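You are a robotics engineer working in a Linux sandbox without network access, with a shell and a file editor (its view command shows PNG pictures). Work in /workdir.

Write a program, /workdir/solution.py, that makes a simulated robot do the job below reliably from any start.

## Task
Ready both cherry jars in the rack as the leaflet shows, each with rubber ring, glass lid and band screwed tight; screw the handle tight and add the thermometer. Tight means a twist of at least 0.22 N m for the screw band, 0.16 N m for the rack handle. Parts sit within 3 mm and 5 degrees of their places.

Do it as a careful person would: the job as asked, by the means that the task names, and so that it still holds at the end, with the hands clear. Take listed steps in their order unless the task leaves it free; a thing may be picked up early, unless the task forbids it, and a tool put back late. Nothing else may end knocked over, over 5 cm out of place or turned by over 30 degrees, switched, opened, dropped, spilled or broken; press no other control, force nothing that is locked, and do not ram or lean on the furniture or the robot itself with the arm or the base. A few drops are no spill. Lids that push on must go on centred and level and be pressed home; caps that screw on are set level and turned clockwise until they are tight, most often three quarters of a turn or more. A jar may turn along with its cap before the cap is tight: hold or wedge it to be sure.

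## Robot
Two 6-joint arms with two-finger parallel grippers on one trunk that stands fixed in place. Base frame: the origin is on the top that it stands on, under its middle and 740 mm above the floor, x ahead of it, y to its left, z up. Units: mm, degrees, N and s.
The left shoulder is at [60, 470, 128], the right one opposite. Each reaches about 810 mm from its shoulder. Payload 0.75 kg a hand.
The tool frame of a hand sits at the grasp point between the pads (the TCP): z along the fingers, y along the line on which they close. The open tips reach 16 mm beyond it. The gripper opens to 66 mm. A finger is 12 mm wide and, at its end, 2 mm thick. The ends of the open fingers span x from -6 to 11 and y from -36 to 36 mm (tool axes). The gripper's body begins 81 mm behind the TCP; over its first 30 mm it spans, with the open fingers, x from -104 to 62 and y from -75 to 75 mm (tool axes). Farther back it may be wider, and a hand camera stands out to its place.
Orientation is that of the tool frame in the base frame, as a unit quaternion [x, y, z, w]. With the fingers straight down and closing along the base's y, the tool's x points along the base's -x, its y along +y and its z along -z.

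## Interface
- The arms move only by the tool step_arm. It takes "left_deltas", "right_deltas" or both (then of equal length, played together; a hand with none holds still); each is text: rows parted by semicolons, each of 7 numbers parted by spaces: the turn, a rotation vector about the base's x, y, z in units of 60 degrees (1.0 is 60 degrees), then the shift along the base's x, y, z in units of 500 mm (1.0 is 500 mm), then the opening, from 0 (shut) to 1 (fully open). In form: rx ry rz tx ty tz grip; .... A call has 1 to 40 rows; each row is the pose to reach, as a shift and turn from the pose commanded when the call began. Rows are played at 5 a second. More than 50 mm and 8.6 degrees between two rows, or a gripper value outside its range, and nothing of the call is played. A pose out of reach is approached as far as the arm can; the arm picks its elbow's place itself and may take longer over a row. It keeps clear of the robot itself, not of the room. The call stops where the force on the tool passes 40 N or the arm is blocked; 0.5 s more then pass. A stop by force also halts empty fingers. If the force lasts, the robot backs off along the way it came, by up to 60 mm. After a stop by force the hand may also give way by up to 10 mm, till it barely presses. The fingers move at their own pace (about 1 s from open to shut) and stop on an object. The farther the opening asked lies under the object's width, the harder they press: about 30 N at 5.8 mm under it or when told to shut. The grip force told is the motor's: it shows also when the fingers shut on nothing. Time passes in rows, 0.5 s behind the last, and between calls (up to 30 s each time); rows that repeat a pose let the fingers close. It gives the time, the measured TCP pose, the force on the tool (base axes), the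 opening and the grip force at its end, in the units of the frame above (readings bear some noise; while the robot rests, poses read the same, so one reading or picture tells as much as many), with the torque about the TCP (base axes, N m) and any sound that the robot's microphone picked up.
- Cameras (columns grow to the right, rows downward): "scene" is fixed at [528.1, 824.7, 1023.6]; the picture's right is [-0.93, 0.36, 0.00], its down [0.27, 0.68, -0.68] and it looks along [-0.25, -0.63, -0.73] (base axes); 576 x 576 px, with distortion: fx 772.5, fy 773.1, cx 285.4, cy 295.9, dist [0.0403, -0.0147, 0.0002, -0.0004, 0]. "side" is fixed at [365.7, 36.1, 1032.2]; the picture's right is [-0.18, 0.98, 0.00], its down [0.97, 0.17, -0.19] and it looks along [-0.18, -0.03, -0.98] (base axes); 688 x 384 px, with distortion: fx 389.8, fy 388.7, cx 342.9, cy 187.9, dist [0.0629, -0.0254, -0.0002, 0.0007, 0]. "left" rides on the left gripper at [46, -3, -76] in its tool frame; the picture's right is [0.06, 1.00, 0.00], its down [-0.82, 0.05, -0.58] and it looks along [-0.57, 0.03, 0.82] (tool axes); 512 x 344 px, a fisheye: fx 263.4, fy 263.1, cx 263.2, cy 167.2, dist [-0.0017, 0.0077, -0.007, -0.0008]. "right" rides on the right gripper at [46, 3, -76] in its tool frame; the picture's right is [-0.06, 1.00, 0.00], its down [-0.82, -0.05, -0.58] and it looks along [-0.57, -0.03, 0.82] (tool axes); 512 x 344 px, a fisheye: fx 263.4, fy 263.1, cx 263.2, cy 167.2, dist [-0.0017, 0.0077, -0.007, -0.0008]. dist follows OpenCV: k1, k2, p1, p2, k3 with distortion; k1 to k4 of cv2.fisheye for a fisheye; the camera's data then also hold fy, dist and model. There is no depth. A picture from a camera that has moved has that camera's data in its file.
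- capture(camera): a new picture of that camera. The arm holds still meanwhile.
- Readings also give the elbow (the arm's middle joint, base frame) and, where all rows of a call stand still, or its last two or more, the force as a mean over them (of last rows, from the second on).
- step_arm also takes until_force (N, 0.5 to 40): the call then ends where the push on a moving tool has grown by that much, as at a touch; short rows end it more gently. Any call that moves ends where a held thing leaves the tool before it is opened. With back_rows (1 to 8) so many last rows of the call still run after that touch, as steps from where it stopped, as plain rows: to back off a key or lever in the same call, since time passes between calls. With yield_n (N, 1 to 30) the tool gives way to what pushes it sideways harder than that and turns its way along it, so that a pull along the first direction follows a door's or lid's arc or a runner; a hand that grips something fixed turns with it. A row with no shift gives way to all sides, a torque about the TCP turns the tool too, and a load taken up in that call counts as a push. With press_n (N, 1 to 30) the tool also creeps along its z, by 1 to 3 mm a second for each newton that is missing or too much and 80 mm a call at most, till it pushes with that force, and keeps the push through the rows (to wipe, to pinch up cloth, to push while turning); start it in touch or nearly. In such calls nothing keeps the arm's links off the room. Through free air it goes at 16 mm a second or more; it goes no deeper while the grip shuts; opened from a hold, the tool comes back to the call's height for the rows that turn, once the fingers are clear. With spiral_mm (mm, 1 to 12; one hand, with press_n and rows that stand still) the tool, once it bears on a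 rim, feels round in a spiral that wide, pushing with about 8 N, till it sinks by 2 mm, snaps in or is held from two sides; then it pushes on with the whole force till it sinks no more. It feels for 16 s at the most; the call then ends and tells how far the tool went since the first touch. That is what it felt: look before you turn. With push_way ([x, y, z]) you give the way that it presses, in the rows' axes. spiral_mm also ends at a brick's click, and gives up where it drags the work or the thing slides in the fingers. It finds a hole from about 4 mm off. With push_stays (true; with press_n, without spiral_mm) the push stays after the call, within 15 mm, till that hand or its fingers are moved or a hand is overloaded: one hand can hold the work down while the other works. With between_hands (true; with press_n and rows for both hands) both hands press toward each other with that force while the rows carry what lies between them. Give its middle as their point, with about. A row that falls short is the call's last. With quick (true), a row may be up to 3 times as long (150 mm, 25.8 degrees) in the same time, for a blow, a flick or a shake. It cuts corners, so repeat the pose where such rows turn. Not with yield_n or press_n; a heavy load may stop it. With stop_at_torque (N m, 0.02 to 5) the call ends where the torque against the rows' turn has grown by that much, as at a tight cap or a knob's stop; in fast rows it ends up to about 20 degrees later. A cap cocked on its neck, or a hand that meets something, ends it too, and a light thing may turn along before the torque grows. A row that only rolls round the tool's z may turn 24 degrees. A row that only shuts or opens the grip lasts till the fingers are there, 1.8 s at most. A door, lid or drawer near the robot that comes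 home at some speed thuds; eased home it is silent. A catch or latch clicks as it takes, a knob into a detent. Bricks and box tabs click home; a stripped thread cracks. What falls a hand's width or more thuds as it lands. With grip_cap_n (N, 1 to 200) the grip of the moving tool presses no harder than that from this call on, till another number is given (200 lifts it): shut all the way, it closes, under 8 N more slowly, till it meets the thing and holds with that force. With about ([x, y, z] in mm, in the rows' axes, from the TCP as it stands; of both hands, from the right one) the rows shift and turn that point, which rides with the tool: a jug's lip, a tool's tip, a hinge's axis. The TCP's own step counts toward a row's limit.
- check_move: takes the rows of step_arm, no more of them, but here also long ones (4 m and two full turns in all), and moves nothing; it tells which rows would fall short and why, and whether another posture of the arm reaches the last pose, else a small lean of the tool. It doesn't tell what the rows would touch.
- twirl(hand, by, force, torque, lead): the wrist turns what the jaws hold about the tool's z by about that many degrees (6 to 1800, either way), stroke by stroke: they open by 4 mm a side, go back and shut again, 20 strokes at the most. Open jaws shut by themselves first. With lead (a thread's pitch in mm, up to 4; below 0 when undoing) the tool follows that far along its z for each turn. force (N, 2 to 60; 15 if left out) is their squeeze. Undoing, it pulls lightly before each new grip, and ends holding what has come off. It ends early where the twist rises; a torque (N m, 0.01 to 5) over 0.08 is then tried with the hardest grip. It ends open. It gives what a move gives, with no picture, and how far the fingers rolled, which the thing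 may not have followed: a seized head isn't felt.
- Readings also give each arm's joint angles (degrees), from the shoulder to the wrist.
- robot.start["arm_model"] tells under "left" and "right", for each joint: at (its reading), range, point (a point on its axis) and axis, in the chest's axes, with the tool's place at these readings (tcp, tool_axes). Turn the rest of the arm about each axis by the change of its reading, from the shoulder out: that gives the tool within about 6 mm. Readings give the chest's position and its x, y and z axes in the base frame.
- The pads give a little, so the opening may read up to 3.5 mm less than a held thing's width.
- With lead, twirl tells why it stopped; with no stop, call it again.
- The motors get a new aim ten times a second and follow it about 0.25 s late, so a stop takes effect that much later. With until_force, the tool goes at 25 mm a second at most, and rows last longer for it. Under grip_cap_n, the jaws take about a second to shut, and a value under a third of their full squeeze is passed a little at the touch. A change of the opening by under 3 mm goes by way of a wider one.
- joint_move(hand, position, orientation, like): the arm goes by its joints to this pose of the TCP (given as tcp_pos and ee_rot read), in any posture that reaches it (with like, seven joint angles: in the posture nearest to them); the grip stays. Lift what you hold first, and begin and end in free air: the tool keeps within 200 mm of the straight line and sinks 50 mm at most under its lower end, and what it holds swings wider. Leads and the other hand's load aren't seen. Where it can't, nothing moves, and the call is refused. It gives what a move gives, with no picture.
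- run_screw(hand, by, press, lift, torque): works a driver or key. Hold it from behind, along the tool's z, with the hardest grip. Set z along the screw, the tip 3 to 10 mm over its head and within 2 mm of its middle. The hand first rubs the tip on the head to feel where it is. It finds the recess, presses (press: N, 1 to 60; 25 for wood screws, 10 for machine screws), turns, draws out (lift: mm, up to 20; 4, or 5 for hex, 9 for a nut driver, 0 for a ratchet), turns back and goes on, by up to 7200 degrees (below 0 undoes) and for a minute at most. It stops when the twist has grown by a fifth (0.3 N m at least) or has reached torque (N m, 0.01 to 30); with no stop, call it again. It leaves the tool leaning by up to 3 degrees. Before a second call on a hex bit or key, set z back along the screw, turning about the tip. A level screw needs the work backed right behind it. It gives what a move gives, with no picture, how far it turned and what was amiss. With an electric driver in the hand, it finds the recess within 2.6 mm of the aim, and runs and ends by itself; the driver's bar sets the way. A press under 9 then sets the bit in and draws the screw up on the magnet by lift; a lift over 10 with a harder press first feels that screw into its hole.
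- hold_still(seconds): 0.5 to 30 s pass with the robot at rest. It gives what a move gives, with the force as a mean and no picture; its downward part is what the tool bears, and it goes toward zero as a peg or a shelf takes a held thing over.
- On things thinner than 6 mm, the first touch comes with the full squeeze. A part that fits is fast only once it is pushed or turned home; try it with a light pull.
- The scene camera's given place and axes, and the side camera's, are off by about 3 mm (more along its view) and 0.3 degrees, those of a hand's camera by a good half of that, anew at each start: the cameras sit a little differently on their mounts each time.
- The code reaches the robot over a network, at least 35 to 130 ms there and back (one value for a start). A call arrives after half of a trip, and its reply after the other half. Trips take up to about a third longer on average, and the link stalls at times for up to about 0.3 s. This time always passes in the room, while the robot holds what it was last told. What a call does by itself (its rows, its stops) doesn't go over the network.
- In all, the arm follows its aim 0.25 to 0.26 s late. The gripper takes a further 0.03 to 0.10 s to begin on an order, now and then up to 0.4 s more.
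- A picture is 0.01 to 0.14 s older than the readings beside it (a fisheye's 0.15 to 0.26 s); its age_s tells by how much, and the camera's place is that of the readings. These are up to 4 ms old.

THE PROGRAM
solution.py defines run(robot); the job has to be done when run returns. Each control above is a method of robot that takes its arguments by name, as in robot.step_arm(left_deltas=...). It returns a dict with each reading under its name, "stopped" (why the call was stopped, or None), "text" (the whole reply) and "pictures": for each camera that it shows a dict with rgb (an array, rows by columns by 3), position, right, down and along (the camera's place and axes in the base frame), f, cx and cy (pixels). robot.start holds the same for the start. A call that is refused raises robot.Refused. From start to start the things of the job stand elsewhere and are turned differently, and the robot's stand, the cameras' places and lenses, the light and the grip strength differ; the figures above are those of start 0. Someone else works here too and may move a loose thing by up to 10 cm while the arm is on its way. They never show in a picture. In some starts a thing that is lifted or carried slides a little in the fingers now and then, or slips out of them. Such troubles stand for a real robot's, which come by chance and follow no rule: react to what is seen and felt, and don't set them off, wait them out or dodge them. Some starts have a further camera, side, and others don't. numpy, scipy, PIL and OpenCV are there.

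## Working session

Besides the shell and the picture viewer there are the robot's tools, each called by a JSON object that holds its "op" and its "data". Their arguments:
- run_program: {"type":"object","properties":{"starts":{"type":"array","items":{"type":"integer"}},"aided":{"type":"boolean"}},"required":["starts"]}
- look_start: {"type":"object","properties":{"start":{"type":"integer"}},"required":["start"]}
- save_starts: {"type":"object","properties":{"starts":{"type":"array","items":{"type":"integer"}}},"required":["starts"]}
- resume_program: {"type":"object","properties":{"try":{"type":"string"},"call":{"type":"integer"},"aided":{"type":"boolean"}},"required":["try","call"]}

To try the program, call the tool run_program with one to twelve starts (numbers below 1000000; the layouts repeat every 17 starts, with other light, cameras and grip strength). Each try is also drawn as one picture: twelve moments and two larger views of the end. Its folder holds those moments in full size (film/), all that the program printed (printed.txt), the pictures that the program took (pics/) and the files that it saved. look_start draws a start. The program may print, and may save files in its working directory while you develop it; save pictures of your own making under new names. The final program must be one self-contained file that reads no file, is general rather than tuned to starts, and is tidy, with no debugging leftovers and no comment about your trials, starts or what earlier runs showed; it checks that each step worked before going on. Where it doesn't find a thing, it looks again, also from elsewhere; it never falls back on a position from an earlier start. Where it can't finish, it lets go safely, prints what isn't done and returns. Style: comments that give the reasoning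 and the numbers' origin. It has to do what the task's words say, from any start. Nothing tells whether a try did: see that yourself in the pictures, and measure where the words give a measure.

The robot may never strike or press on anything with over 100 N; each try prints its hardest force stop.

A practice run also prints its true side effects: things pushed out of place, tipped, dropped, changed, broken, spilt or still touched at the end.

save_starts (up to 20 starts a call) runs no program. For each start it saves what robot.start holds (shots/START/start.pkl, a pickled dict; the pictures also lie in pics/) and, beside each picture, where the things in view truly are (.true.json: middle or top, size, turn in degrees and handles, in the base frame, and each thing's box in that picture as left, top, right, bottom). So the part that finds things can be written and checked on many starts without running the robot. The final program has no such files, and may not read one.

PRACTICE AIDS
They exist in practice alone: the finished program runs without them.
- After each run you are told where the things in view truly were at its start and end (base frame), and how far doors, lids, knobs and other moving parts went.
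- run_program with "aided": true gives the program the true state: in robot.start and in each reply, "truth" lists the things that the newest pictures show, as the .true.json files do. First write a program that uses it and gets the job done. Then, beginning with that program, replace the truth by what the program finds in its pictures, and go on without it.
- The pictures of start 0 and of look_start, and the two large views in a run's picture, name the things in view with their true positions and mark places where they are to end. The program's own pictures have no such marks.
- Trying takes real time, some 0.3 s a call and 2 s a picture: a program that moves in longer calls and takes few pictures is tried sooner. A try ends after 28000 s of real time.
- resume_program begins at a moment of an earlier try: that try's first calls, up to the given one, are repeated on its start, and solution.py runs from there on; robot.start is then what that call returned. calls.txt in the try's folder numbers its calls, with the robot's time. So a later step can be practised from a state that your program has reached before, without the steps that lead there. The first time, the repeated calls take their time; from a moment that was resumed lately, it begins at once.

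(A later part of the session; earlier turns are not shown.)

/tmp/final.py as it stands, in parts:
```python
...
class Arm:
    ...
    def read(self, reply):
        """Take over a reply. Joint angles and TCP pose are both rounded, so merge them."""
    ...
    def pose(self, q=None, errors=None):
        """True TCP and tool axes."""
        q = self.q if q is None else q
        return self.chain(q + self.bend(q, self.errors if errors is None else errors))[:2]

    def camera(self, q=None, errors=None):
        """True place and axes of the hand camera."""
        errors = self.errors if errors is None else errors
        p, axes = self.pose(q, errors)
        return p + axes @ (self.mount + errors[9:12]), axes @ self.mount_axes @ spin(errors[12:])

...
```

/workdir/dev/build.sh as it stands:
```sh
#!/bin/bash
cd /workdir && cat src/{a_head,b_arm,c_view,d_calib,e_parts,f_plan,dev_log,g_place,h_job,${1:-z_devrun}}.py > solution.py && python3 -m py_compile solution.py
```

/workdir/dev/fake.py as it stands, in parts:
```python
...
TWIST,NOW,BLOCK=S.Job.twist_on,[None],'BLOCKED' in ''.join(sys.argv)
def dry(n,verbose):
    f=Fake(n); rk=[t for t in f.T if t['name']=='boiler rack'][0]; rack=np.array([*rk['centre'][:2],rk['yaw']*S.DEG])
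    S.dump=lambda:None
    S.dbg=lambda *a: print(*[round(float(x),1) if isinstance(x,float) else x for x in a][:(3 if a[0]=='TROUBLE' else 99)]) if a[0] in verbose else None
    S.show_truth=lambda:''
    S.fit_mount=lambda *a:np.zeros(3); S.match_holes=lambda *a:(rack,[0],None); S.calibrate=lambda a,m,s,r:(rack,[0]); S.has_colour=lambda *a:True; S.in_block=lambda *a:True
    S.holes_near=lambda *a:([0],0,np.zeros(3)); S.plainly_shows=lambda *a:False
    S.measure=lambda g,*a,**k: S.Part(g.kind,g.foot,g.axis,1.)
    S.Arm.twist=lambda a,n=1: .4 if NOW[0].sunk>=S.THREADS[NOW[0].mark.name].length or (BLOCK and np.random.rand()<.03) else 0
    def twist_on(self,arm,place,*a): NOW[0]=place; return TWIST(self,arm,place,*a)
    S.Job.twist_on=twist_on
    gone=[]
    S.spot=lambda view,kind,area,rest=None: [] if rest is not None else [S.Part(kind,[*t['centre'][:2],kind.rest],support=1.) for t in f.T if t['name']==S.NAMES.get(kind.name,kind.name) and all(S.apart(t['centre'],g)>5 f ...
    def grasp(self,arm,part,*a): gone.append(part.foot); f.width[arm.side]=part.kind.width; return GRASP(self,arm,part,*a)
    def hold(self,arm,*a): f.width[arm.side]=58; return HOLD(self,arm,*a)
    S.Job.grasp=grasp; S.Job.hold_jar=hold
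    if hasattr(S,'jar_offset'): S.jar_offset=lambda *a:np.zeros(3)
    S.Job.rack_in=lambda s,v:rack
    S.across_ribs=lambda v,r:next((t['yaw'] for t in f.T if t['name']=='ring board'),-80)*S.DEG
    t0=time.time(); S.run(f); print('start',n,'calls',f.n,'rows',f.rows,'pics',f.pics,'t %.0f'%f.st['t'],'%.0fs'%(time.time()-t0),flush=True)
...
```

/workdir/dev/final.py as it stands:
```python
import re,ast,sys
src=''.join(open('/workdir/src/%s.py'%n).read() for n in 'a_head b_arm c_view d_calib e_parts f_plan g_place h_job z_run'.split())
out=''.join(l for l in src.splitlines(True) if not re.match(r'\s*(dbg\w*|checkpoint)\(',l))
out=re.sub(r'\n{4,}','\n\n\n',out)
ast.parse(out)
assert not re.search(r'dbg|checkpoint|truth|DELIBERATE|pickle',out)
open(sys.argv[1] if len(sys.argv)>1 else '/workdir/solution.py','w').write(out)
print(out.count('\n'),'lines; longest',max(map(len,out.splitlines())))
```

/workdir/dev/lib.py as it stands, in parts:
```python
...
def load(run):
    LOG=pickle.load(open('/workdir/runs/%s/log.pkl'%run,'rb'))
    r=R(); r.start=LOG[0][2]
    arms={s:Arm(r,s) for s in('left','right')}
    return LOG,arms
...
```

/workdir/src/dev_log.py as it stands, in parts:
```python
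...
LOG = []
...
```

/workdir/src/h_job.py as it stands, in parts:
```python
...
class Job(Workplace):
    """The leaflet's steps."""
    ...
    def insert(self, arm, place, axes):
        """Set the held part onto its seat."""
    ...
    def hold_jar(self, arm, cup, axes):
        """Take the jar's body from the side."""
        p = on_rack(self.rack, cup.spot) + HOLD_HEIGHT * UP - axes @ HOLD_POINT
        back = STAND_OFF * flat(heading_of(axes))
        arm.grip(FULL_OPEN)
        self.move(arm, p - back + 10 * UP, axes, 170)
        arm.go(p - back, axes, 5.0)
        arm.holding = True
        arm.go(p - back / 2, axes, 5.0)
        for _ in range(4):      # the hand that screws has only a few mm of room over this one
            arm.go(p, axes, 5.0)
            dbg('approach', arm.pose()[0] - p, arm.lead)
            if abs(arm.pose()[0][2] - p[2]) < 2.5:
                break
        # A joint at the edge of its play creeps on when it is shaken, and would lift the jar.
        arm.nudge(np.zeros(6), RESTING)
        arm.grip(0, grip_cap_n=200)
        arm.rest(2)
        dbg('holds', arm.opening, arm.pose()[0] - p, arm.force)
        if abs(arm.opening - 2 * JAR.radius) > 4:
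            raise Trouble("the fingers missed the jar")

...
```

{"op": "run_program", "data": {"starts": [37,38,92,64,63,52], "aided": true}}

```text
start 37: the program ran to its end; ended at 1439 s after 990 calls; force stops 0; side effects: none; picture: runs/026_start37/film.png
truly, at the start (base frame, mm): boiler rack middle [184.0, -26.0, 22.0], turned 88.0 degrees; open jar of cherries middle [61.0, -210.0, 53.0], turned 117.0 degrees; rubber ring middle [327.0, -300.0, 18.0], turned 99.0 degrees; glass lid middle [260.0, 167.0, 6.0], turned 97.0 degrees; open jar of cherries middle [148.0, -209.0, 53.0], turned 89.0 degrees; rubber ring middle [314.0, -221.0, 18.0], turned 99.0 degrees; glass lid middle [325.0, 283.0, 6.0], turned 54.0 degrees; bottling thermometer middle [16.0, 203.0, 82.0], turned 117.0 degrees; screw band middle [184.0, 165.0, 14.0], turned 90.0 degrees; screw band middle [195.0, 319.0, 14.0], turned 66.0 degrees; rack handle middle [52.0, 132.0, 88.0], turned 117.0 degrees; ring board middle [321.0, -261.0, 8.0], turned 99.0 degrees; handle holder middle [34.0, 167.0, 20.0], turned 117.0 degrees
truly, at the end (base frame, mm): boiler rack middle [183.0, -25.0, 22.0], turned 87.0 degrees; open jar of cherries middle [186.0, 42.0, 61.0], turned 61.0 degrees; rubber ring middle [185.0, 42.0, 106.0], turned 166.0 degrees; glass lid middle [179.0, -91.0, 114.0], turned 55.0 degrees; open jar of cherries middle [179.0, -91.0, 61.0], turned 90.0 degrees; rubber ring middle [179.0, -92.0, 106.0], turned 132.0 degrees; glass lid middle [186.0, 41.0, 114.0], turned 14.0 degrees; bottling thermometer middle [227.0, -28.0, 84.0], turned 10.0 degrees; screw band middle [186.0, 42.0, 108.0], turned -128.0 degrees; screw band middle [179.0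, -91.0, 108.0], turned -152.0 degrees; rack handle middle [183.0, -25.0, 94.0], turned 130.0 degrees; ring board middle [320.0, -261.0, 8.0], turned 99.0 degrees; handle holder middle [34.0, 167.0, 20.0], turned 117.0 degrees

start 38: the program ran to its end; ended at 1590 s after 1089 calls; force stops 0; side effects: none; picture: runs/026_start38/film.png
truly, at the start (base frame, mm): boiler rack middle [213.0, -14.0, 22.0], turned 76.0 degrees; open jar of cherries middle [153.0, -211.0, 53.0], turned 96.0 degrees; rubber ring middle [321.0, -305.0, 18.0], turned 83.0 degrees; glass lid middle [282.0, 187.0, 6.0], turned 73.0 degrees; open jar of cherries middle [35.0, -176.0, 53.0], turned 84.0 degrees; rubber ring middle [331.0, -226.0, 18.0], turned 83.0 degrees; glass lid middle [282.0, 274.0, 6.0], turned 80.0 degrees; bottling thermometer middle [36.0, 211.0, 82.0], turned 70.0 degrees; screw band middle [152.0, 177.0, 14.0], turned 94.0 degrees; screw band middle [153.0, 269.0, 14.0], turned 95.0 degrees; rack handle middle [8.0, 136.0, 88.0], turned 70.0 degrees; ring board middle [326.0, -265.0, 8.0], turned 83.0 degrees; handle holder middle [22.0, 173.0, 20.0], turned 70.0 degrees
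truly, at the end (base frame, mm): boiler rack middle [212.0, -11.0, 22.0], turned 70.0 degrees; open jar of cherries middle [190.0, -74.0, 61.0], turned 89.0 degrees; rubber ring middle [234.0, 50.0, 106.0], turned 114.0 degrees; glass lid middle [233.0, 49.0, 114.0], turned 54.0 degrees; open jar of cherries middle [234.0, 50.0, 61.0], turned 48.0 degrees; rubber ring middle [190.0, -74.0, 106.0], turned 127.0 degrees; glass lid middle [190.0, -74.0, 114.0], turned 40.0 degrees; bottling thermometer middle [252.0, -26.0, 84.0], turned -30.0 degrees; screw band middle [234.0, 50.0, 108.0], turned -103.0 degrees; screw band middle [190.0, -74.0, 108.0], turned -108.0 degrees; rack handle middle [212.0, -11.0, 94.0], turned 35.0 degrees; ring board middle [326.0, -265.0, 8.0], turned 83.0 degrees; handle holder middle [22.0, 173.0, 20.0], turned 70.0 degrees

start 92: the program ran to its end; ended at 1469 s after 969 calls; force stops 0; side effects: none; picture: runs/026_start92/film.png
truly, at the start (base frame, mm): boiler rack middle [152.0, -67.0, 22.0], turned 84.0 degrees; open jar of cherries middle [20.0, -201.0, 53.0], turned 72.0 degrees; rubber ring middle [266.0, -377.0, 18.0], turned 112.0 degrees; glass lid middle [261.0, 91.0, 6.0], turned 100.0 degrees; open jar of cherries middle [128.0, -258.0, 53.0], turned 108.0 degrees; rubber ring middle [236.0, -303.0, 18.0], turned 112.0 degrees; glass lid middle [245.0, 198.0, 6.0], turned 67.0 degrees; bottling thermometer middle [27.0, 258.0, 82.0], turned 109.0 degrees; screw band middle [179.0, 106.0, 14.0], turned 81.0 degrees; screw band middle [140.0, 201.0, 14.0], turned 94.0 degrees; rack handle middle [52.0, 183.0, 88.0], turned 109.0 degrees; ring board middle [251.0, -340.0, 8.0], turned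 112.0 degrees; handle holder middle [39.0, 220.0, 20.0], turned 109.0 degrees
truly, at the end (base frame, mm): boiler rack middle [151.0, -64.0, 22.0], turned 84.0 degrees; open jar of cherries middle [144.0, -131.0, 61.0], turned 51.0 degrees; rubber ring middle [157.0, 3.0, 106.0], turned 165.0 degrees; glass lid middle [144.0, -131.0, 114.0], turned 94.0 degrees; open jar of cherries middle [157.0, 3.0, 61.0], turned 117.0 degrees; rubber ring middle [144.0, -131.0, 106.0], turned 145.0 degrees; glass lid middle [157.0, 3.0, 114.0], turned 44.0 degrees; bottling thermometer middle [194.0, -69.0, 84.0], turned 14.0 degrees; screw band middle [144.0, -131.0, 108.0], turned -109.0 degrees; screw band middle [157.0, 3.0, 108.0], turned -144.0 degrees; rack handle middle [151.0, -64.0, 94.0], turned 127.0 degrees; ring board middle [250.0, -340.0, 8.0], turned 112.0 degrees; handle holder middle [39.0, 220.0, 20.0], turned 109.0 degrees

start 64: the program ran to its end; ended at 1603 s after 1053 calls; force stops 0; side effects: none; picture: runs/026_start64/film.png
truly, at the start (base frame, mm): boiler rack middle [190.0, 110.0, 22.0], turned 71.0 degrees; open jar of cherries middle [135.0, -62.0, 53.0], turned 107.0 degrees; rubber ring middle [286.0, -246.0, 18.0], turned 82.0 degrees; glass lid middle [328.0, 181.0, 6.0], turned 116.0 degrees; open jar of cherries middle [176.0, -176.0, 53.0], turned 113.0 degrees; rubber ring middle [296.0, -167.0, 18.0], turned 82.0 degrees; glass lid middle [296.0, 322.0, 6.0], turned 78.0 degrees; bottling thermometer middle [39.0, 268.0, 82.0], turned 97.0 degrees; screw band middle [166.0, 285.0, 14.0], turned 79.0 degrees; screw band middle [194.0, 377.0, 14.0], turned 63.0 degrees; rack handle middle [50.0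, 189.0, 88.0], turned 97.0 degrees; ring board middle [291.0, -207.0, 8.0], turned 82.0 degrees
truly, at the end (base frame, mm): boiler rack middle [190.0, 109.0, 22.0], turned 71.0 degrees; open jar of cherries middle [212.0, 170.0, 61.0], turned 123.0 degrees; rubber ring middle [212.0, 170.0, 106.0], turned 134.0 degrees; glass lid middle [212.0, 170.0, 114.0], turned 89.0 degrees; open jar of cherries middle [170.0, 47.0, 61.0], turned 123.0 degrees; rubber ring middle [170.0, 47.0, 106.0], turned 140.0 degrees; glass lid middle [170.0, 47.0, 114.0], turned 32.0 degrees; bottling thermometer middle [231.0, 95.0, 84.0], turned -11.0 degrees; screw band middle [212.0, 170.0, 108.0], turned 176.0 degrees; screw band middle [170.0, 47.0, 108.0], turned -166.0 degrees; rack handle middle [190.0, 109.0, 94.0], turned 129.0 degrees; ring board middle [291.0, -207.0, 8.0], turned 82.0 degrees; handle holder middle [45.0, 228.0, 20.0], turned 97.0 degrees

start 63: the program ran to its end; ended at 1620 s after 1103 calls; force stops 0; side effects: none; picture: runs/026_start63/film.png
truly, at the start (base frame, mm): boiler rack middle [165.0, 2.0, 22.0], turned -66.0 degrees; open jar of cherries middle [203.0, 184.0, 53.0], turned -81.0 degrees; rubber ring middle [6.0, 335.0, 18.0], turned -78.0 degrees; glass lid middle [-14.0, -115.0, 6.0], turned -72.0 degrees; open jar of cherries middle [217.0, 296.0, 53.0], turned -83.0 degrees; rubber ring middle [23.0, 257.0, 18.0], turned -78.0 degrees; glass lid middle [19.0, -229.0, 6.0], turned -68.0 degrees; bottling thermometer middle [247.0, -266.0, 82.0], turned -59.0 degrees; screw band middle [102.0, -178.0, 14.0], turned -102.0 degrees; screw band middle [109.0, -302.0, 14.0], turned -83.0 degrees; rack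 handle middle [206.0, -198.0, 88.0], turned -59.0 degrees; leaflet middle [463.0, 88.0, 133.0], turned -98.0 degrees; handle holder middle [226.0, -232.0, 20.0], turned -59.0 degrees; ring board middle [14.0, 296.0, 8.0], turned -78.0 degrees
truly, at the end (base frame, mm): boiler rack middle [169.0, 6.0, 22.0], turned -62.0 degrees; open jar of cherries middle [137.0, 63.0, 61.0], turned -96.0 degrees; rubber ring middle [138.0, 63.0, 106.0], turned -49.0 degrees; glass lid middle [200.0, -53.0, 114.0], turned 129.0 degrees; open jar of cherries middle [200.0, -53.0, 61.0], turned -29.0 degrees; rubber ring middle [200.0, -53.0, 106.0], turned -96.0 degrees; glass lid middle [138.0, 63.0, 114.0], turned -87.0 degrees; bottling thermometer middle [131.0, -14.0, 84.0], turned -78.0 degrees; screw band middle [200.0, -53.0, 108.0], turned 22.0 degrees; screw band middle [137.0, 63.0, 108.0], turned 164.0 degrees; rack handle middle [169.0, 6.0, 94.0], turned -27.0 degrees; handle holder middle [226.0, -232.0, 20.0], turned -59.0 degrees; star anise jar middle [533.0, -535.0, 55.0], turned -102.0 degrees; ring board middle [15.0, 297.0, 8.0], turned -78.0 degrees; pectin jar middle [545.0, -635.0, 55.0], turned -82.0 degrees

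start 52: the program ran to its end; ended at 1619 s after 1060 calls; force stops 0; side effects: none; picture: runs/026_start52/film.png
truly, at the start (base frame, mm): boiler rack middle [197.0, 2.0, 22.0], turned 59.0 degrees; open jar of cherries middle [56.0, -174.0, 53.0], turned 113.0 degrees; rubber ring middle [266.0, -283.0, 18.0], turned 85.0 degrees; glass lid middle [288.0, 177.0, 6.0], turned 97.0 degrees; open jar of cherries middle [175.0, -289.0, 53.0], turned 65.0 degrees; rubber ring middle [274.0, -203.0, 18.0], turned 85.0 degrees; glass lid middle [330.0, 262.0, 6.0], turned 102.0 degrees; bottling thermometer middle [4.0, 188.0, 82.0], turned 102.0 degrees; screw band middle [179.0, 177.0, 14.0], turned 98.0 degrees; screw band middle [136.0, 285.0, 14.0], turned 128.0 degrees; rack handle middle [20.0, 110.0, 88.0], turned 102.0 degrees; ring board middle [270.0, -243.0, 8.0], turned 85.0 degrees; handle holder middle [12.0, 149.0, 20.0], turned 102.0 degrees
truly, at the end (base frame, mm): boiler rack middle [191.0, 7.0, 22.0], turned 50.0 degrees; open jar of cherries middle [148.0, -45.0, 61.0], turned 91.0 degrees; rubber ring middle [233.0, 58.0, 106.0], turned 150.0 degrees; glass lid middle [148.0, -45.0, 114.0], turned 71.0 degrees; open jar of cherries middle [233.0, 58.0, 61.0], turned 79.0 degrees; rubber ring middle [148.0, -45.0, 106.0], turned 128.0 degrees; glass lid middle [233.0, 58.0, 114.0], turned 69.0 degrees; bottling thermometer middle [224.0, -21.0, 84.0], turned -4.0 degrees; screw band middle [233.0, 58.0, 108.0], turned -46.0 degrees; screw band middle [148.0, -45.0, 108.0], turned -138.0 degrees; rack handle middle [191.0, 7.0, 94.0], turned 72.0 degrees; ring board middle [270.0, -243.0, 8.0], turned 85.0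 degrees
```

```bash
cd /workdir; for d in runs/026_*; do echo "== $d"; grep -E ' (TROUBLE|FAILED|BLOCKED|MISFIT|catch|approach|TIGHT|inserted rack|inserted therm)' $d/dev.txt | sed 's/ r rack.*//' | cut -c1-125; done; cd dev; python3 - <<'E'
from lib import *
for d in sorted(glob.glob('/workdir/runs/026_start*')):
    run=d.split('/')[-1]; L=open(d+'/dev.txt').read().split('\n'); LOG=pickle.load(open(d+'/log.pkl','rb')); s=run[9:]+': '
    for l in L:
        if '===== hold' in l: side=l.split()[3]; merit=l.split('merit')[1].split()[0]
        if ' holds ' in l: a=int(l.split()[0]); e=float(l.split(']')[0].split()[-1])
        if ' TIGHT ' in l:
            b=int(l.split()[0])-2; z=[o[side+'_tcp_pos'][2] for n,k,o in LOG[a:b] if side+'_tcp_pos' in o]
            oth='left' if side=='right' else 'right'; T=LOG[b][2][oth+'_wrist_torque']
            s+='m%s e%+.1f c%+.1f/%+.1f Txy %.2f; '%(merit,e,min(z)-z[0],max(z)-z[0],np.hypot(*T[:2]))
    print(s)
E
cat ../runs/026_start52/printed.txt | head; ls ../runs/026_start52
```

```text
== runs/026_start37
452 approach [ 1.1  -0.45  0.91] [ 1. -1. -1.  1. -1.  1.]
578 TIGHT 0.05 0.37 6.5
595 approach [-0.34  0.73 -0.02] [ 1. -1.  1.  1. -1. -1.]
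705 TIGHT 0.09 0.38 6.5
753 inserted rack handle [ 0.87 -2.08  4.21] [ 2.5 -9.3  7.4] ([184.0, -26.0, 99.0], [17.0, 180.0], 0, 121.0)
756 catch [-0.08 -0.17 -0.02] [  3.5 -10.    8.2] ([184.0, -26.0, 99.0], [17.0, 180.0], 0, 109.0)
757 catch [-0.6  -0.32  0.05] [-0.4  1.4 -4.3] ([184.0, -26.0, 99.0], [17.0, 180.0], 0, 97.0)
758 catch [-1.24  0.08 -0.26] [ 0.5 -2.1 -1.5] ([184.0, -25.0, 99.0], [17.0, 180.0], 0, 85.0)
774 approach [-1.96  0.17 -1.16] [ 1.    1.    1.    1.   -1.    2.23]
930 TIGHT 0.06 0.29 4.86
981 inserted thermometer [-0.12 -1.6  -0.14] [ 3.6 -9.6  1.6] ([227.0, -28.0, 90.0], [14.0, 166.0], 0, 11.0)
== runs/026_start38
474 approach [ 0.09  0.24 -0.64] [ 1.   -1.    1.    1.   -1.   -1.67]
611 TIGHT 0.03 0.41 6.5
629 approach [0.36 0.62 0.33] [ 1.  1. -1.  1. -1.  1.]
779 TIGHT 0.06 0.39 6.43
823 inserted rack handle [-0.96 -1.52  3.88] [ 0.3 -1.9 -1.3] ([214.0, -15.0, 99.0], [17.0, 180.0], 0, 47.0)
826 catch [-0.2   0.18  0.08] [-1.6  4.5 -3.2] ([214.0, -14.0, 99.0], [18.0, 181.0], 0, 35.0)
827 catch [-0.69  0.08 -0.19] [ 0.9 -4.6 -1.3] ([214.0, -14.0, 99.0], [17.0, 180.0], 0, 23.0)
828 catch [-0.8  -0.   -0.05] [-2.5  2.  -4.9] ([214.0, -14.0, 99.0], [17.0, 180.0], 0, 11.0)
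844 approach [ 1.53 -2.28  1.42] [ 1.    1.   -1.    1.   -1.   -1.39]
1020 TIGHT 0.05 0.28 4.9
1079 inserted thermometer [-0.85 -1.48 -0.49] [ 3.6 -9.3  3. ] ([253.0, -27.0, 90.0], [13.0, 166.0], 1, -29.0)
== runs/026_start52
477 approach [ 0.8   0.05 -0.58] [ 1.  1. -1.  1. -1.  1.]
592 TIGHT 0.05 0.46 6.5
607 approach [ 1.   -1.23  0.45] [ 1. -1.  1.  1. -1. -1.]
739 TIGHT 0.1 0.35 6.5
781 inserted rack handle [-0.66 -0.05  4.05] [ 0.6 -3.9 10.1] ([197.0, 2.0, 99.0], [17.0, 180.0], 0, 77.0)
784 catch [-0.06 -0.32 -0.01] [-0.8  1.9  3.1] ([197.0, 2.0, 99.0], [17.0, 180.0], 0, 66.0)
785 catch [-0.05 -0.58 -0.02] [ 0.5 -5.1  7.3] ([197.0, 2.0, 99.0], [17.0, 180.0], 0, 54.0)
786 catch [-0.13 -0.86 -0.13] [ 1.  -6.   7.6] ([197.0, 2.0, 99.0], [17.0, 180.0], 0, 41.0)
802 approach [-1.25 -0.03  0.88] [ 1. -1.  1.  1. -1. -1.]
993 TIGHT 0.23 0.29 4.9
1051 inserted thermometer [-0.69 -0.62 -0.46] [  3.7 -10.7   3. ] ([225.0, -21.0, 90.0], [14.0, 166.0], 1, -5.0)
== runs/026_start63
249 TROUBLE the rubber ring has been moved
472 approach [0.11 0.26 0.75] [-1.    1.   -1.   -1.   -1.   -0.47]
607 TIGHT 0.13 0.41 6.44
627 approach [ 0.02  0.9  -0.06] [ 1.    1.12 -1.    1.   -1.    2.07]
816 TIGHT 0.08 0.38 6.5
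864 inserted rack handle [0.08 1.74 4.22] [1.7 4.6 4.2] ([165.0, 2.0, 99.0], [17.0, 180.0], 0, -42.0)
867 catch [ 0.45  0.5  -0.08] [1.4 8.6 8.1] ([165.0, 2.0, 99.0], [17.0, 180.0], 0, -54.0)
868 catch [ 0.82  0.07 -0.27] [ 0.1 -0.5 -5. ] ([165.0, 1.0, 99.0], [17.0, 180.0], 0, -66.0)
869 catch [ 1.4  -0.31 -0.27] [-0.5 -3.9 -6.7] ([165.0, 1.0, 99.0], [17.0, 180.0], 0, -78.0)
886 approach [-0.13  0.32 -0.52] [-1.  1. -1. -1. -1. -1.]
1042 TIGHT 0.03 0.27 4.84
1094 inserted thermometer [ 0.81  0.57 -2.56] [0.8 2.4 2.1] ([132.0, -14.0, 88.0], [12.0, 164.0], 1, -79.0)
== runs/026_start64
187 TROUBLE the rubber ring has been moved
376 TROUBLE the screw band has been moved
477 approach [-0.06  0.46  0.57] [ 1.  1. -1.  1. -1.  1.]
598 TIGHT 0.1 0.41 6.46
617 approach [ 0.35 -0.37 -0.32] [ 1.  1. -1.  1. -1.  1.]
737 TIGHT 0.04 0.34 6.46
763 TROUBLE the left arm was stopped: stopped in row 8 (left hand): the held thing left the tool; the commanded pose is now t
808 inserted rack handle [ 1.05 -0.6   4.4 ] [2.3 0.4 5.8] ([189.0, 110.0, 99.0], [17.0, 180.0], 0, 119.0)
811 catch [ 0.12  0.01 -0.01] [ 0.6 -1.1  5.4] ([189.0, 110.0, 99.0], [17.0, 180.0], 0, 107.0)
812 catch [-0.09 -0.16 -0.1 ] [ 0.3 -2.8  5.7] ([189.0, 110.0, 99.0], [17.0, 180.0], 0, 95.0)
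813 catch [-0.23 -0.45 -0.17] [ 0.8 -1.9  6.5] ([189.0, 110.0, 99.0], [17.0, 180.0], 0, 83.0)
830 approach [ 0.06 -0.06  0.05] [ 1.   1.  -1.   1.  -1.   2.5]
986 TIGHT 0.08 0.28 4.85
1044 inserted thermometer [-0.37 -1.19  0.25] [ 0.6 -0.4  2.9] ([229.0, 97.0, 90.0], [14.0, 166.0], 2, -9.0)
== runs/026_start92
445 approach [ 0.95 -1.08  0.06] [ 1.  1. -1.  1. -1.  1.]
542 TIGHT 0.04 0.35 6.43
561 approach [-0.57  0.   -6.58] [ 1.   1.   1.   1.  -1.  -1.2]
562 approach [ 0.5  -0.92  7.69] [-1.13 -1.    1.    2.5  -0.01 -2.5 ]
563 approach [ 0.18  0.03 -3.87] [-0.81  1.    0.25  1.    1.94 -0.78]
564 approach [ 0.2  -0.16  3.5 ] [ 1.   -1.   -1.   -1.    1.   -1.43]
679 TIGHT 0.02 0.33 6.46
717 inserted rack handle [-0.25 -0.25  4.37] [-1.9 10.4 -4.1] ([152.0, -65.0, 99.0], [17.0, 180.0], 0, 119.0)
720 catch [0.14 0.01 0.  ] [-1.   4.9 -2.2] ([152.0, -65.0, 99.0], [17.0, 180.0], 0, 108.0)
721 catch [ 0.08 -0.62 -0.01] [-0.6  1.4  0.9] ([152.0, -65.0, 99.0], [17.0, 180.0], 0, 96.0)
722 catch [ 0.17 -1.32  0.05] [ 0.   3.7 -2. ] ([151.0, -64.0, 99.0], [17.0, 180.0], 0, 84.0)
738 approach [ 0.72 -0.07  0.04] [ 1.  1. -1.  1. -1.  1.]
911 TIGHT 0.27 0.31 4.87
960 inserted thermometer [ 1.15 -2.57  6.79] [ 0.1  1.3 -3.3] ([194.0, -69.0, 100.0], [24.0, 176.0], 0, 15.0)
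37: m16 e+1.7 c-0.1/+1.7 Txy 0.31; m9 e+0.3 c-0.1/+0.1 Txy 0.14; m19 e-1.4 c+0.0/+0.2 Txy 0.18; 
38: m16 e-0.9 c+0.0/+3.0 Txy 0.15; m12 e-0.1 c-0.1/+3.4 Txy 0.10; m19 e+1.3 c-0.1/+0.2 Txy 0.15; 
52: m15 e-0.6 c-0.3/+0.2 Txy 0.16; m15 e-0.3 c-0.3/+1.7 Txy 0.08; m19 e+0.8 c-0.3/+0.4 Txy 0.13; 
63: m15 e+0.5 c-0.1/+2.8 Txy 0.25; m16 e+0.3 c+0.0/+3.1 Txy 0.07; m18 e-0.1 c-0.2/+0.2 Txy 0.26; 
64: m9 e+0.4 c-0.1/+0.1 Txy 0.24; m15 e-0.8 c+0.0/+0.1 Txy 0.27; m19 e-0.3 c+0.0/+0.3 Txy 0.08; 
92: m16 e+0.2 c-0.1/+0.2 Txy 0.21; m7 e+5.8 c-0.1/+0.1 Txy 0.22; m19 e-0.1 c+0.0/+0.1 Txy 0.18; 
cal.pkl
calls.txt
check.pkl
dev.txt
film
film.png
log.pkl
pics
printed.txt
solution.py
```

```bash
cd /workdir; python3 - <<'E'
def sub(f,a,b):
    s=open(f).read(); assert s.count(a)==1,(s.count(a),a); open(f,'w').write(s.replace(a,b))
sub('src/h_job.py','''        for _ in range(4):      # the hand that screws has only a few mm of room over this one
''','''        # The hand that screws has only a few mm of room over this one; the table lies 17 mm under its camera.
        for _ in range(4):
''')
sub('src/h_job.py','if abs(arm.pose()[0][2] - p[2]) < 2.5:','if -7 < arm.pose()[0][2] - p[2] < 2.5:')
sub('dev/fake.py','(BLOCK and np.random.rand()<.03)','(BLOCK and 2<NOW[0].sunk<2.3)')
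E
dev/build.sh; OMP_NUM_THREADS=1 timeout 300 python3 dev/fake.py 'TROUBLE,FAILED,BLOCKED,TIGHT' 3 2>&1 | cut -c1-130
python3 dev/final.py; cp solution.py final_0215.py; OMP_NUM_THREADS=1 timeout 300 python3 - <<'E' 2>&1 | tail -8
import sys; sys.path.insert(0,'/workdir/dev'); sys.argv=['x','none']
import fake; S=fake.S
S.NAMES={'jar': 'open jar of cherries', 'thermometer': 'bottling thermometer'}
fake.dry(5,[])
ins=S.Job.insert
def bad(self,arm,place,axes):
    if arm.load.kind is S.RING: raise ValueError('test')
    return ins(self,arm,place,axes)
S.Job.insert=bad; fake.dry(5,[])
E
grep -n -i -E 'trial|start [0-9]|earlier|runs?\b|debug|todo' solution.py | cut -c1-160; tail -32 solution.py
```

```text
BLOCKED 0.4 [0 0 0] 2.0 7 11
BLOCKED 0.4 [0 0 0] 2.3 2 6
TROUBLE the screw band does not get tight 
TIGHT 0 0.4 6.5 
BLOCKED 0.4 [0 0 0] 2.0 7 11
BLOCKED 0.4 [0 0 0] 2.3 2 6
TROUBLE the screw band does not get tight 
TIGHT 0 0.4 6.5 
BLOCKED 0.4 [0 0 0] 2.0 2 29
TROUBLE the rack handle does not get tight 
BLOCKED 0.4 [0 0 0] 2.1 2 29
TROUBLE the rack handle does not get tight 
BLOCKED 0.4 [0 0 0] 2.2 2 29
TROUBLE the rack handle does not get tight 
FAILED handle tight the rack handle does not get tight
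FAILED handle tight the rack handle does not get tight
start 3 calls 904 rows 4811 pics 123 t 1550 51s
1776 lines; longest 140
Both jars are closed tight in the rack, the handle is tight and the thermometer is in its tube.
start 5 calls 857 rows 4403 pics 113 t 1438 68s
Stopping, because test.
Not done: rubber rings onto the jars; glass lids onto the jars; screw bands onto the jars; first band tight; second band tight; handle onto its stud; handle tight; thermometer into its tube.
start 5 calls 171 rows 1016 pics 47 t 314 9s
297:        """Run through these joint readings, one a row. Where a joint turns round, its
320:        """Run through these true poses, one a row."""
1764:def run(robot):
                try:
                    action(arm)
                except Trouble as trouble:
                    print("While clearing the hands:", trouble)

    def steps(self):
        """The leaflet's steps in their order: what is to be done, and how."""
        return [("finding the rack and the parts", self.get_bearings),
                ("jars into the rack", lambda: self.fit_both(JAR)),
                ("rubber rings onto the jars", lambda: self.fit_both(RING)),
                ("glass lids onto the jars", lambda: self.fit_both(LID)),
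                ("screw bands onto the jars", lambda: self.fit_both(BAND)),
                ("first band tight", lambda: self.tighten(self.cups[0])),
                ("second band tight", lambda: self.tighten(self.cups[1])),
                ("handle onto its stud", lambda: self.fit(HANDLE, self.stud)),
                ("handle tight", lambda: self.tighten(self.stud)),
                ("thermometer into its tube", lambda: self.fit(THERMOMETER, self.tube))]


def run(robot):
    job = Job(robot)
    steps = job.steps()
    for done, (_, step) in enumerate(steps):
        try:
            step()
        except Exception as trouble:    # whatever it was, the hands still have to get clear
            print("Stopping, because %s." % trouble)
            print("Not done: %s." % "; ".join(name for name, _ in steps[done:]))
            break
    else:
        print("Both jars are closed tight in the rack, the handle is tight and the thermometer is in its tube.")
    job.clear_hands()
```

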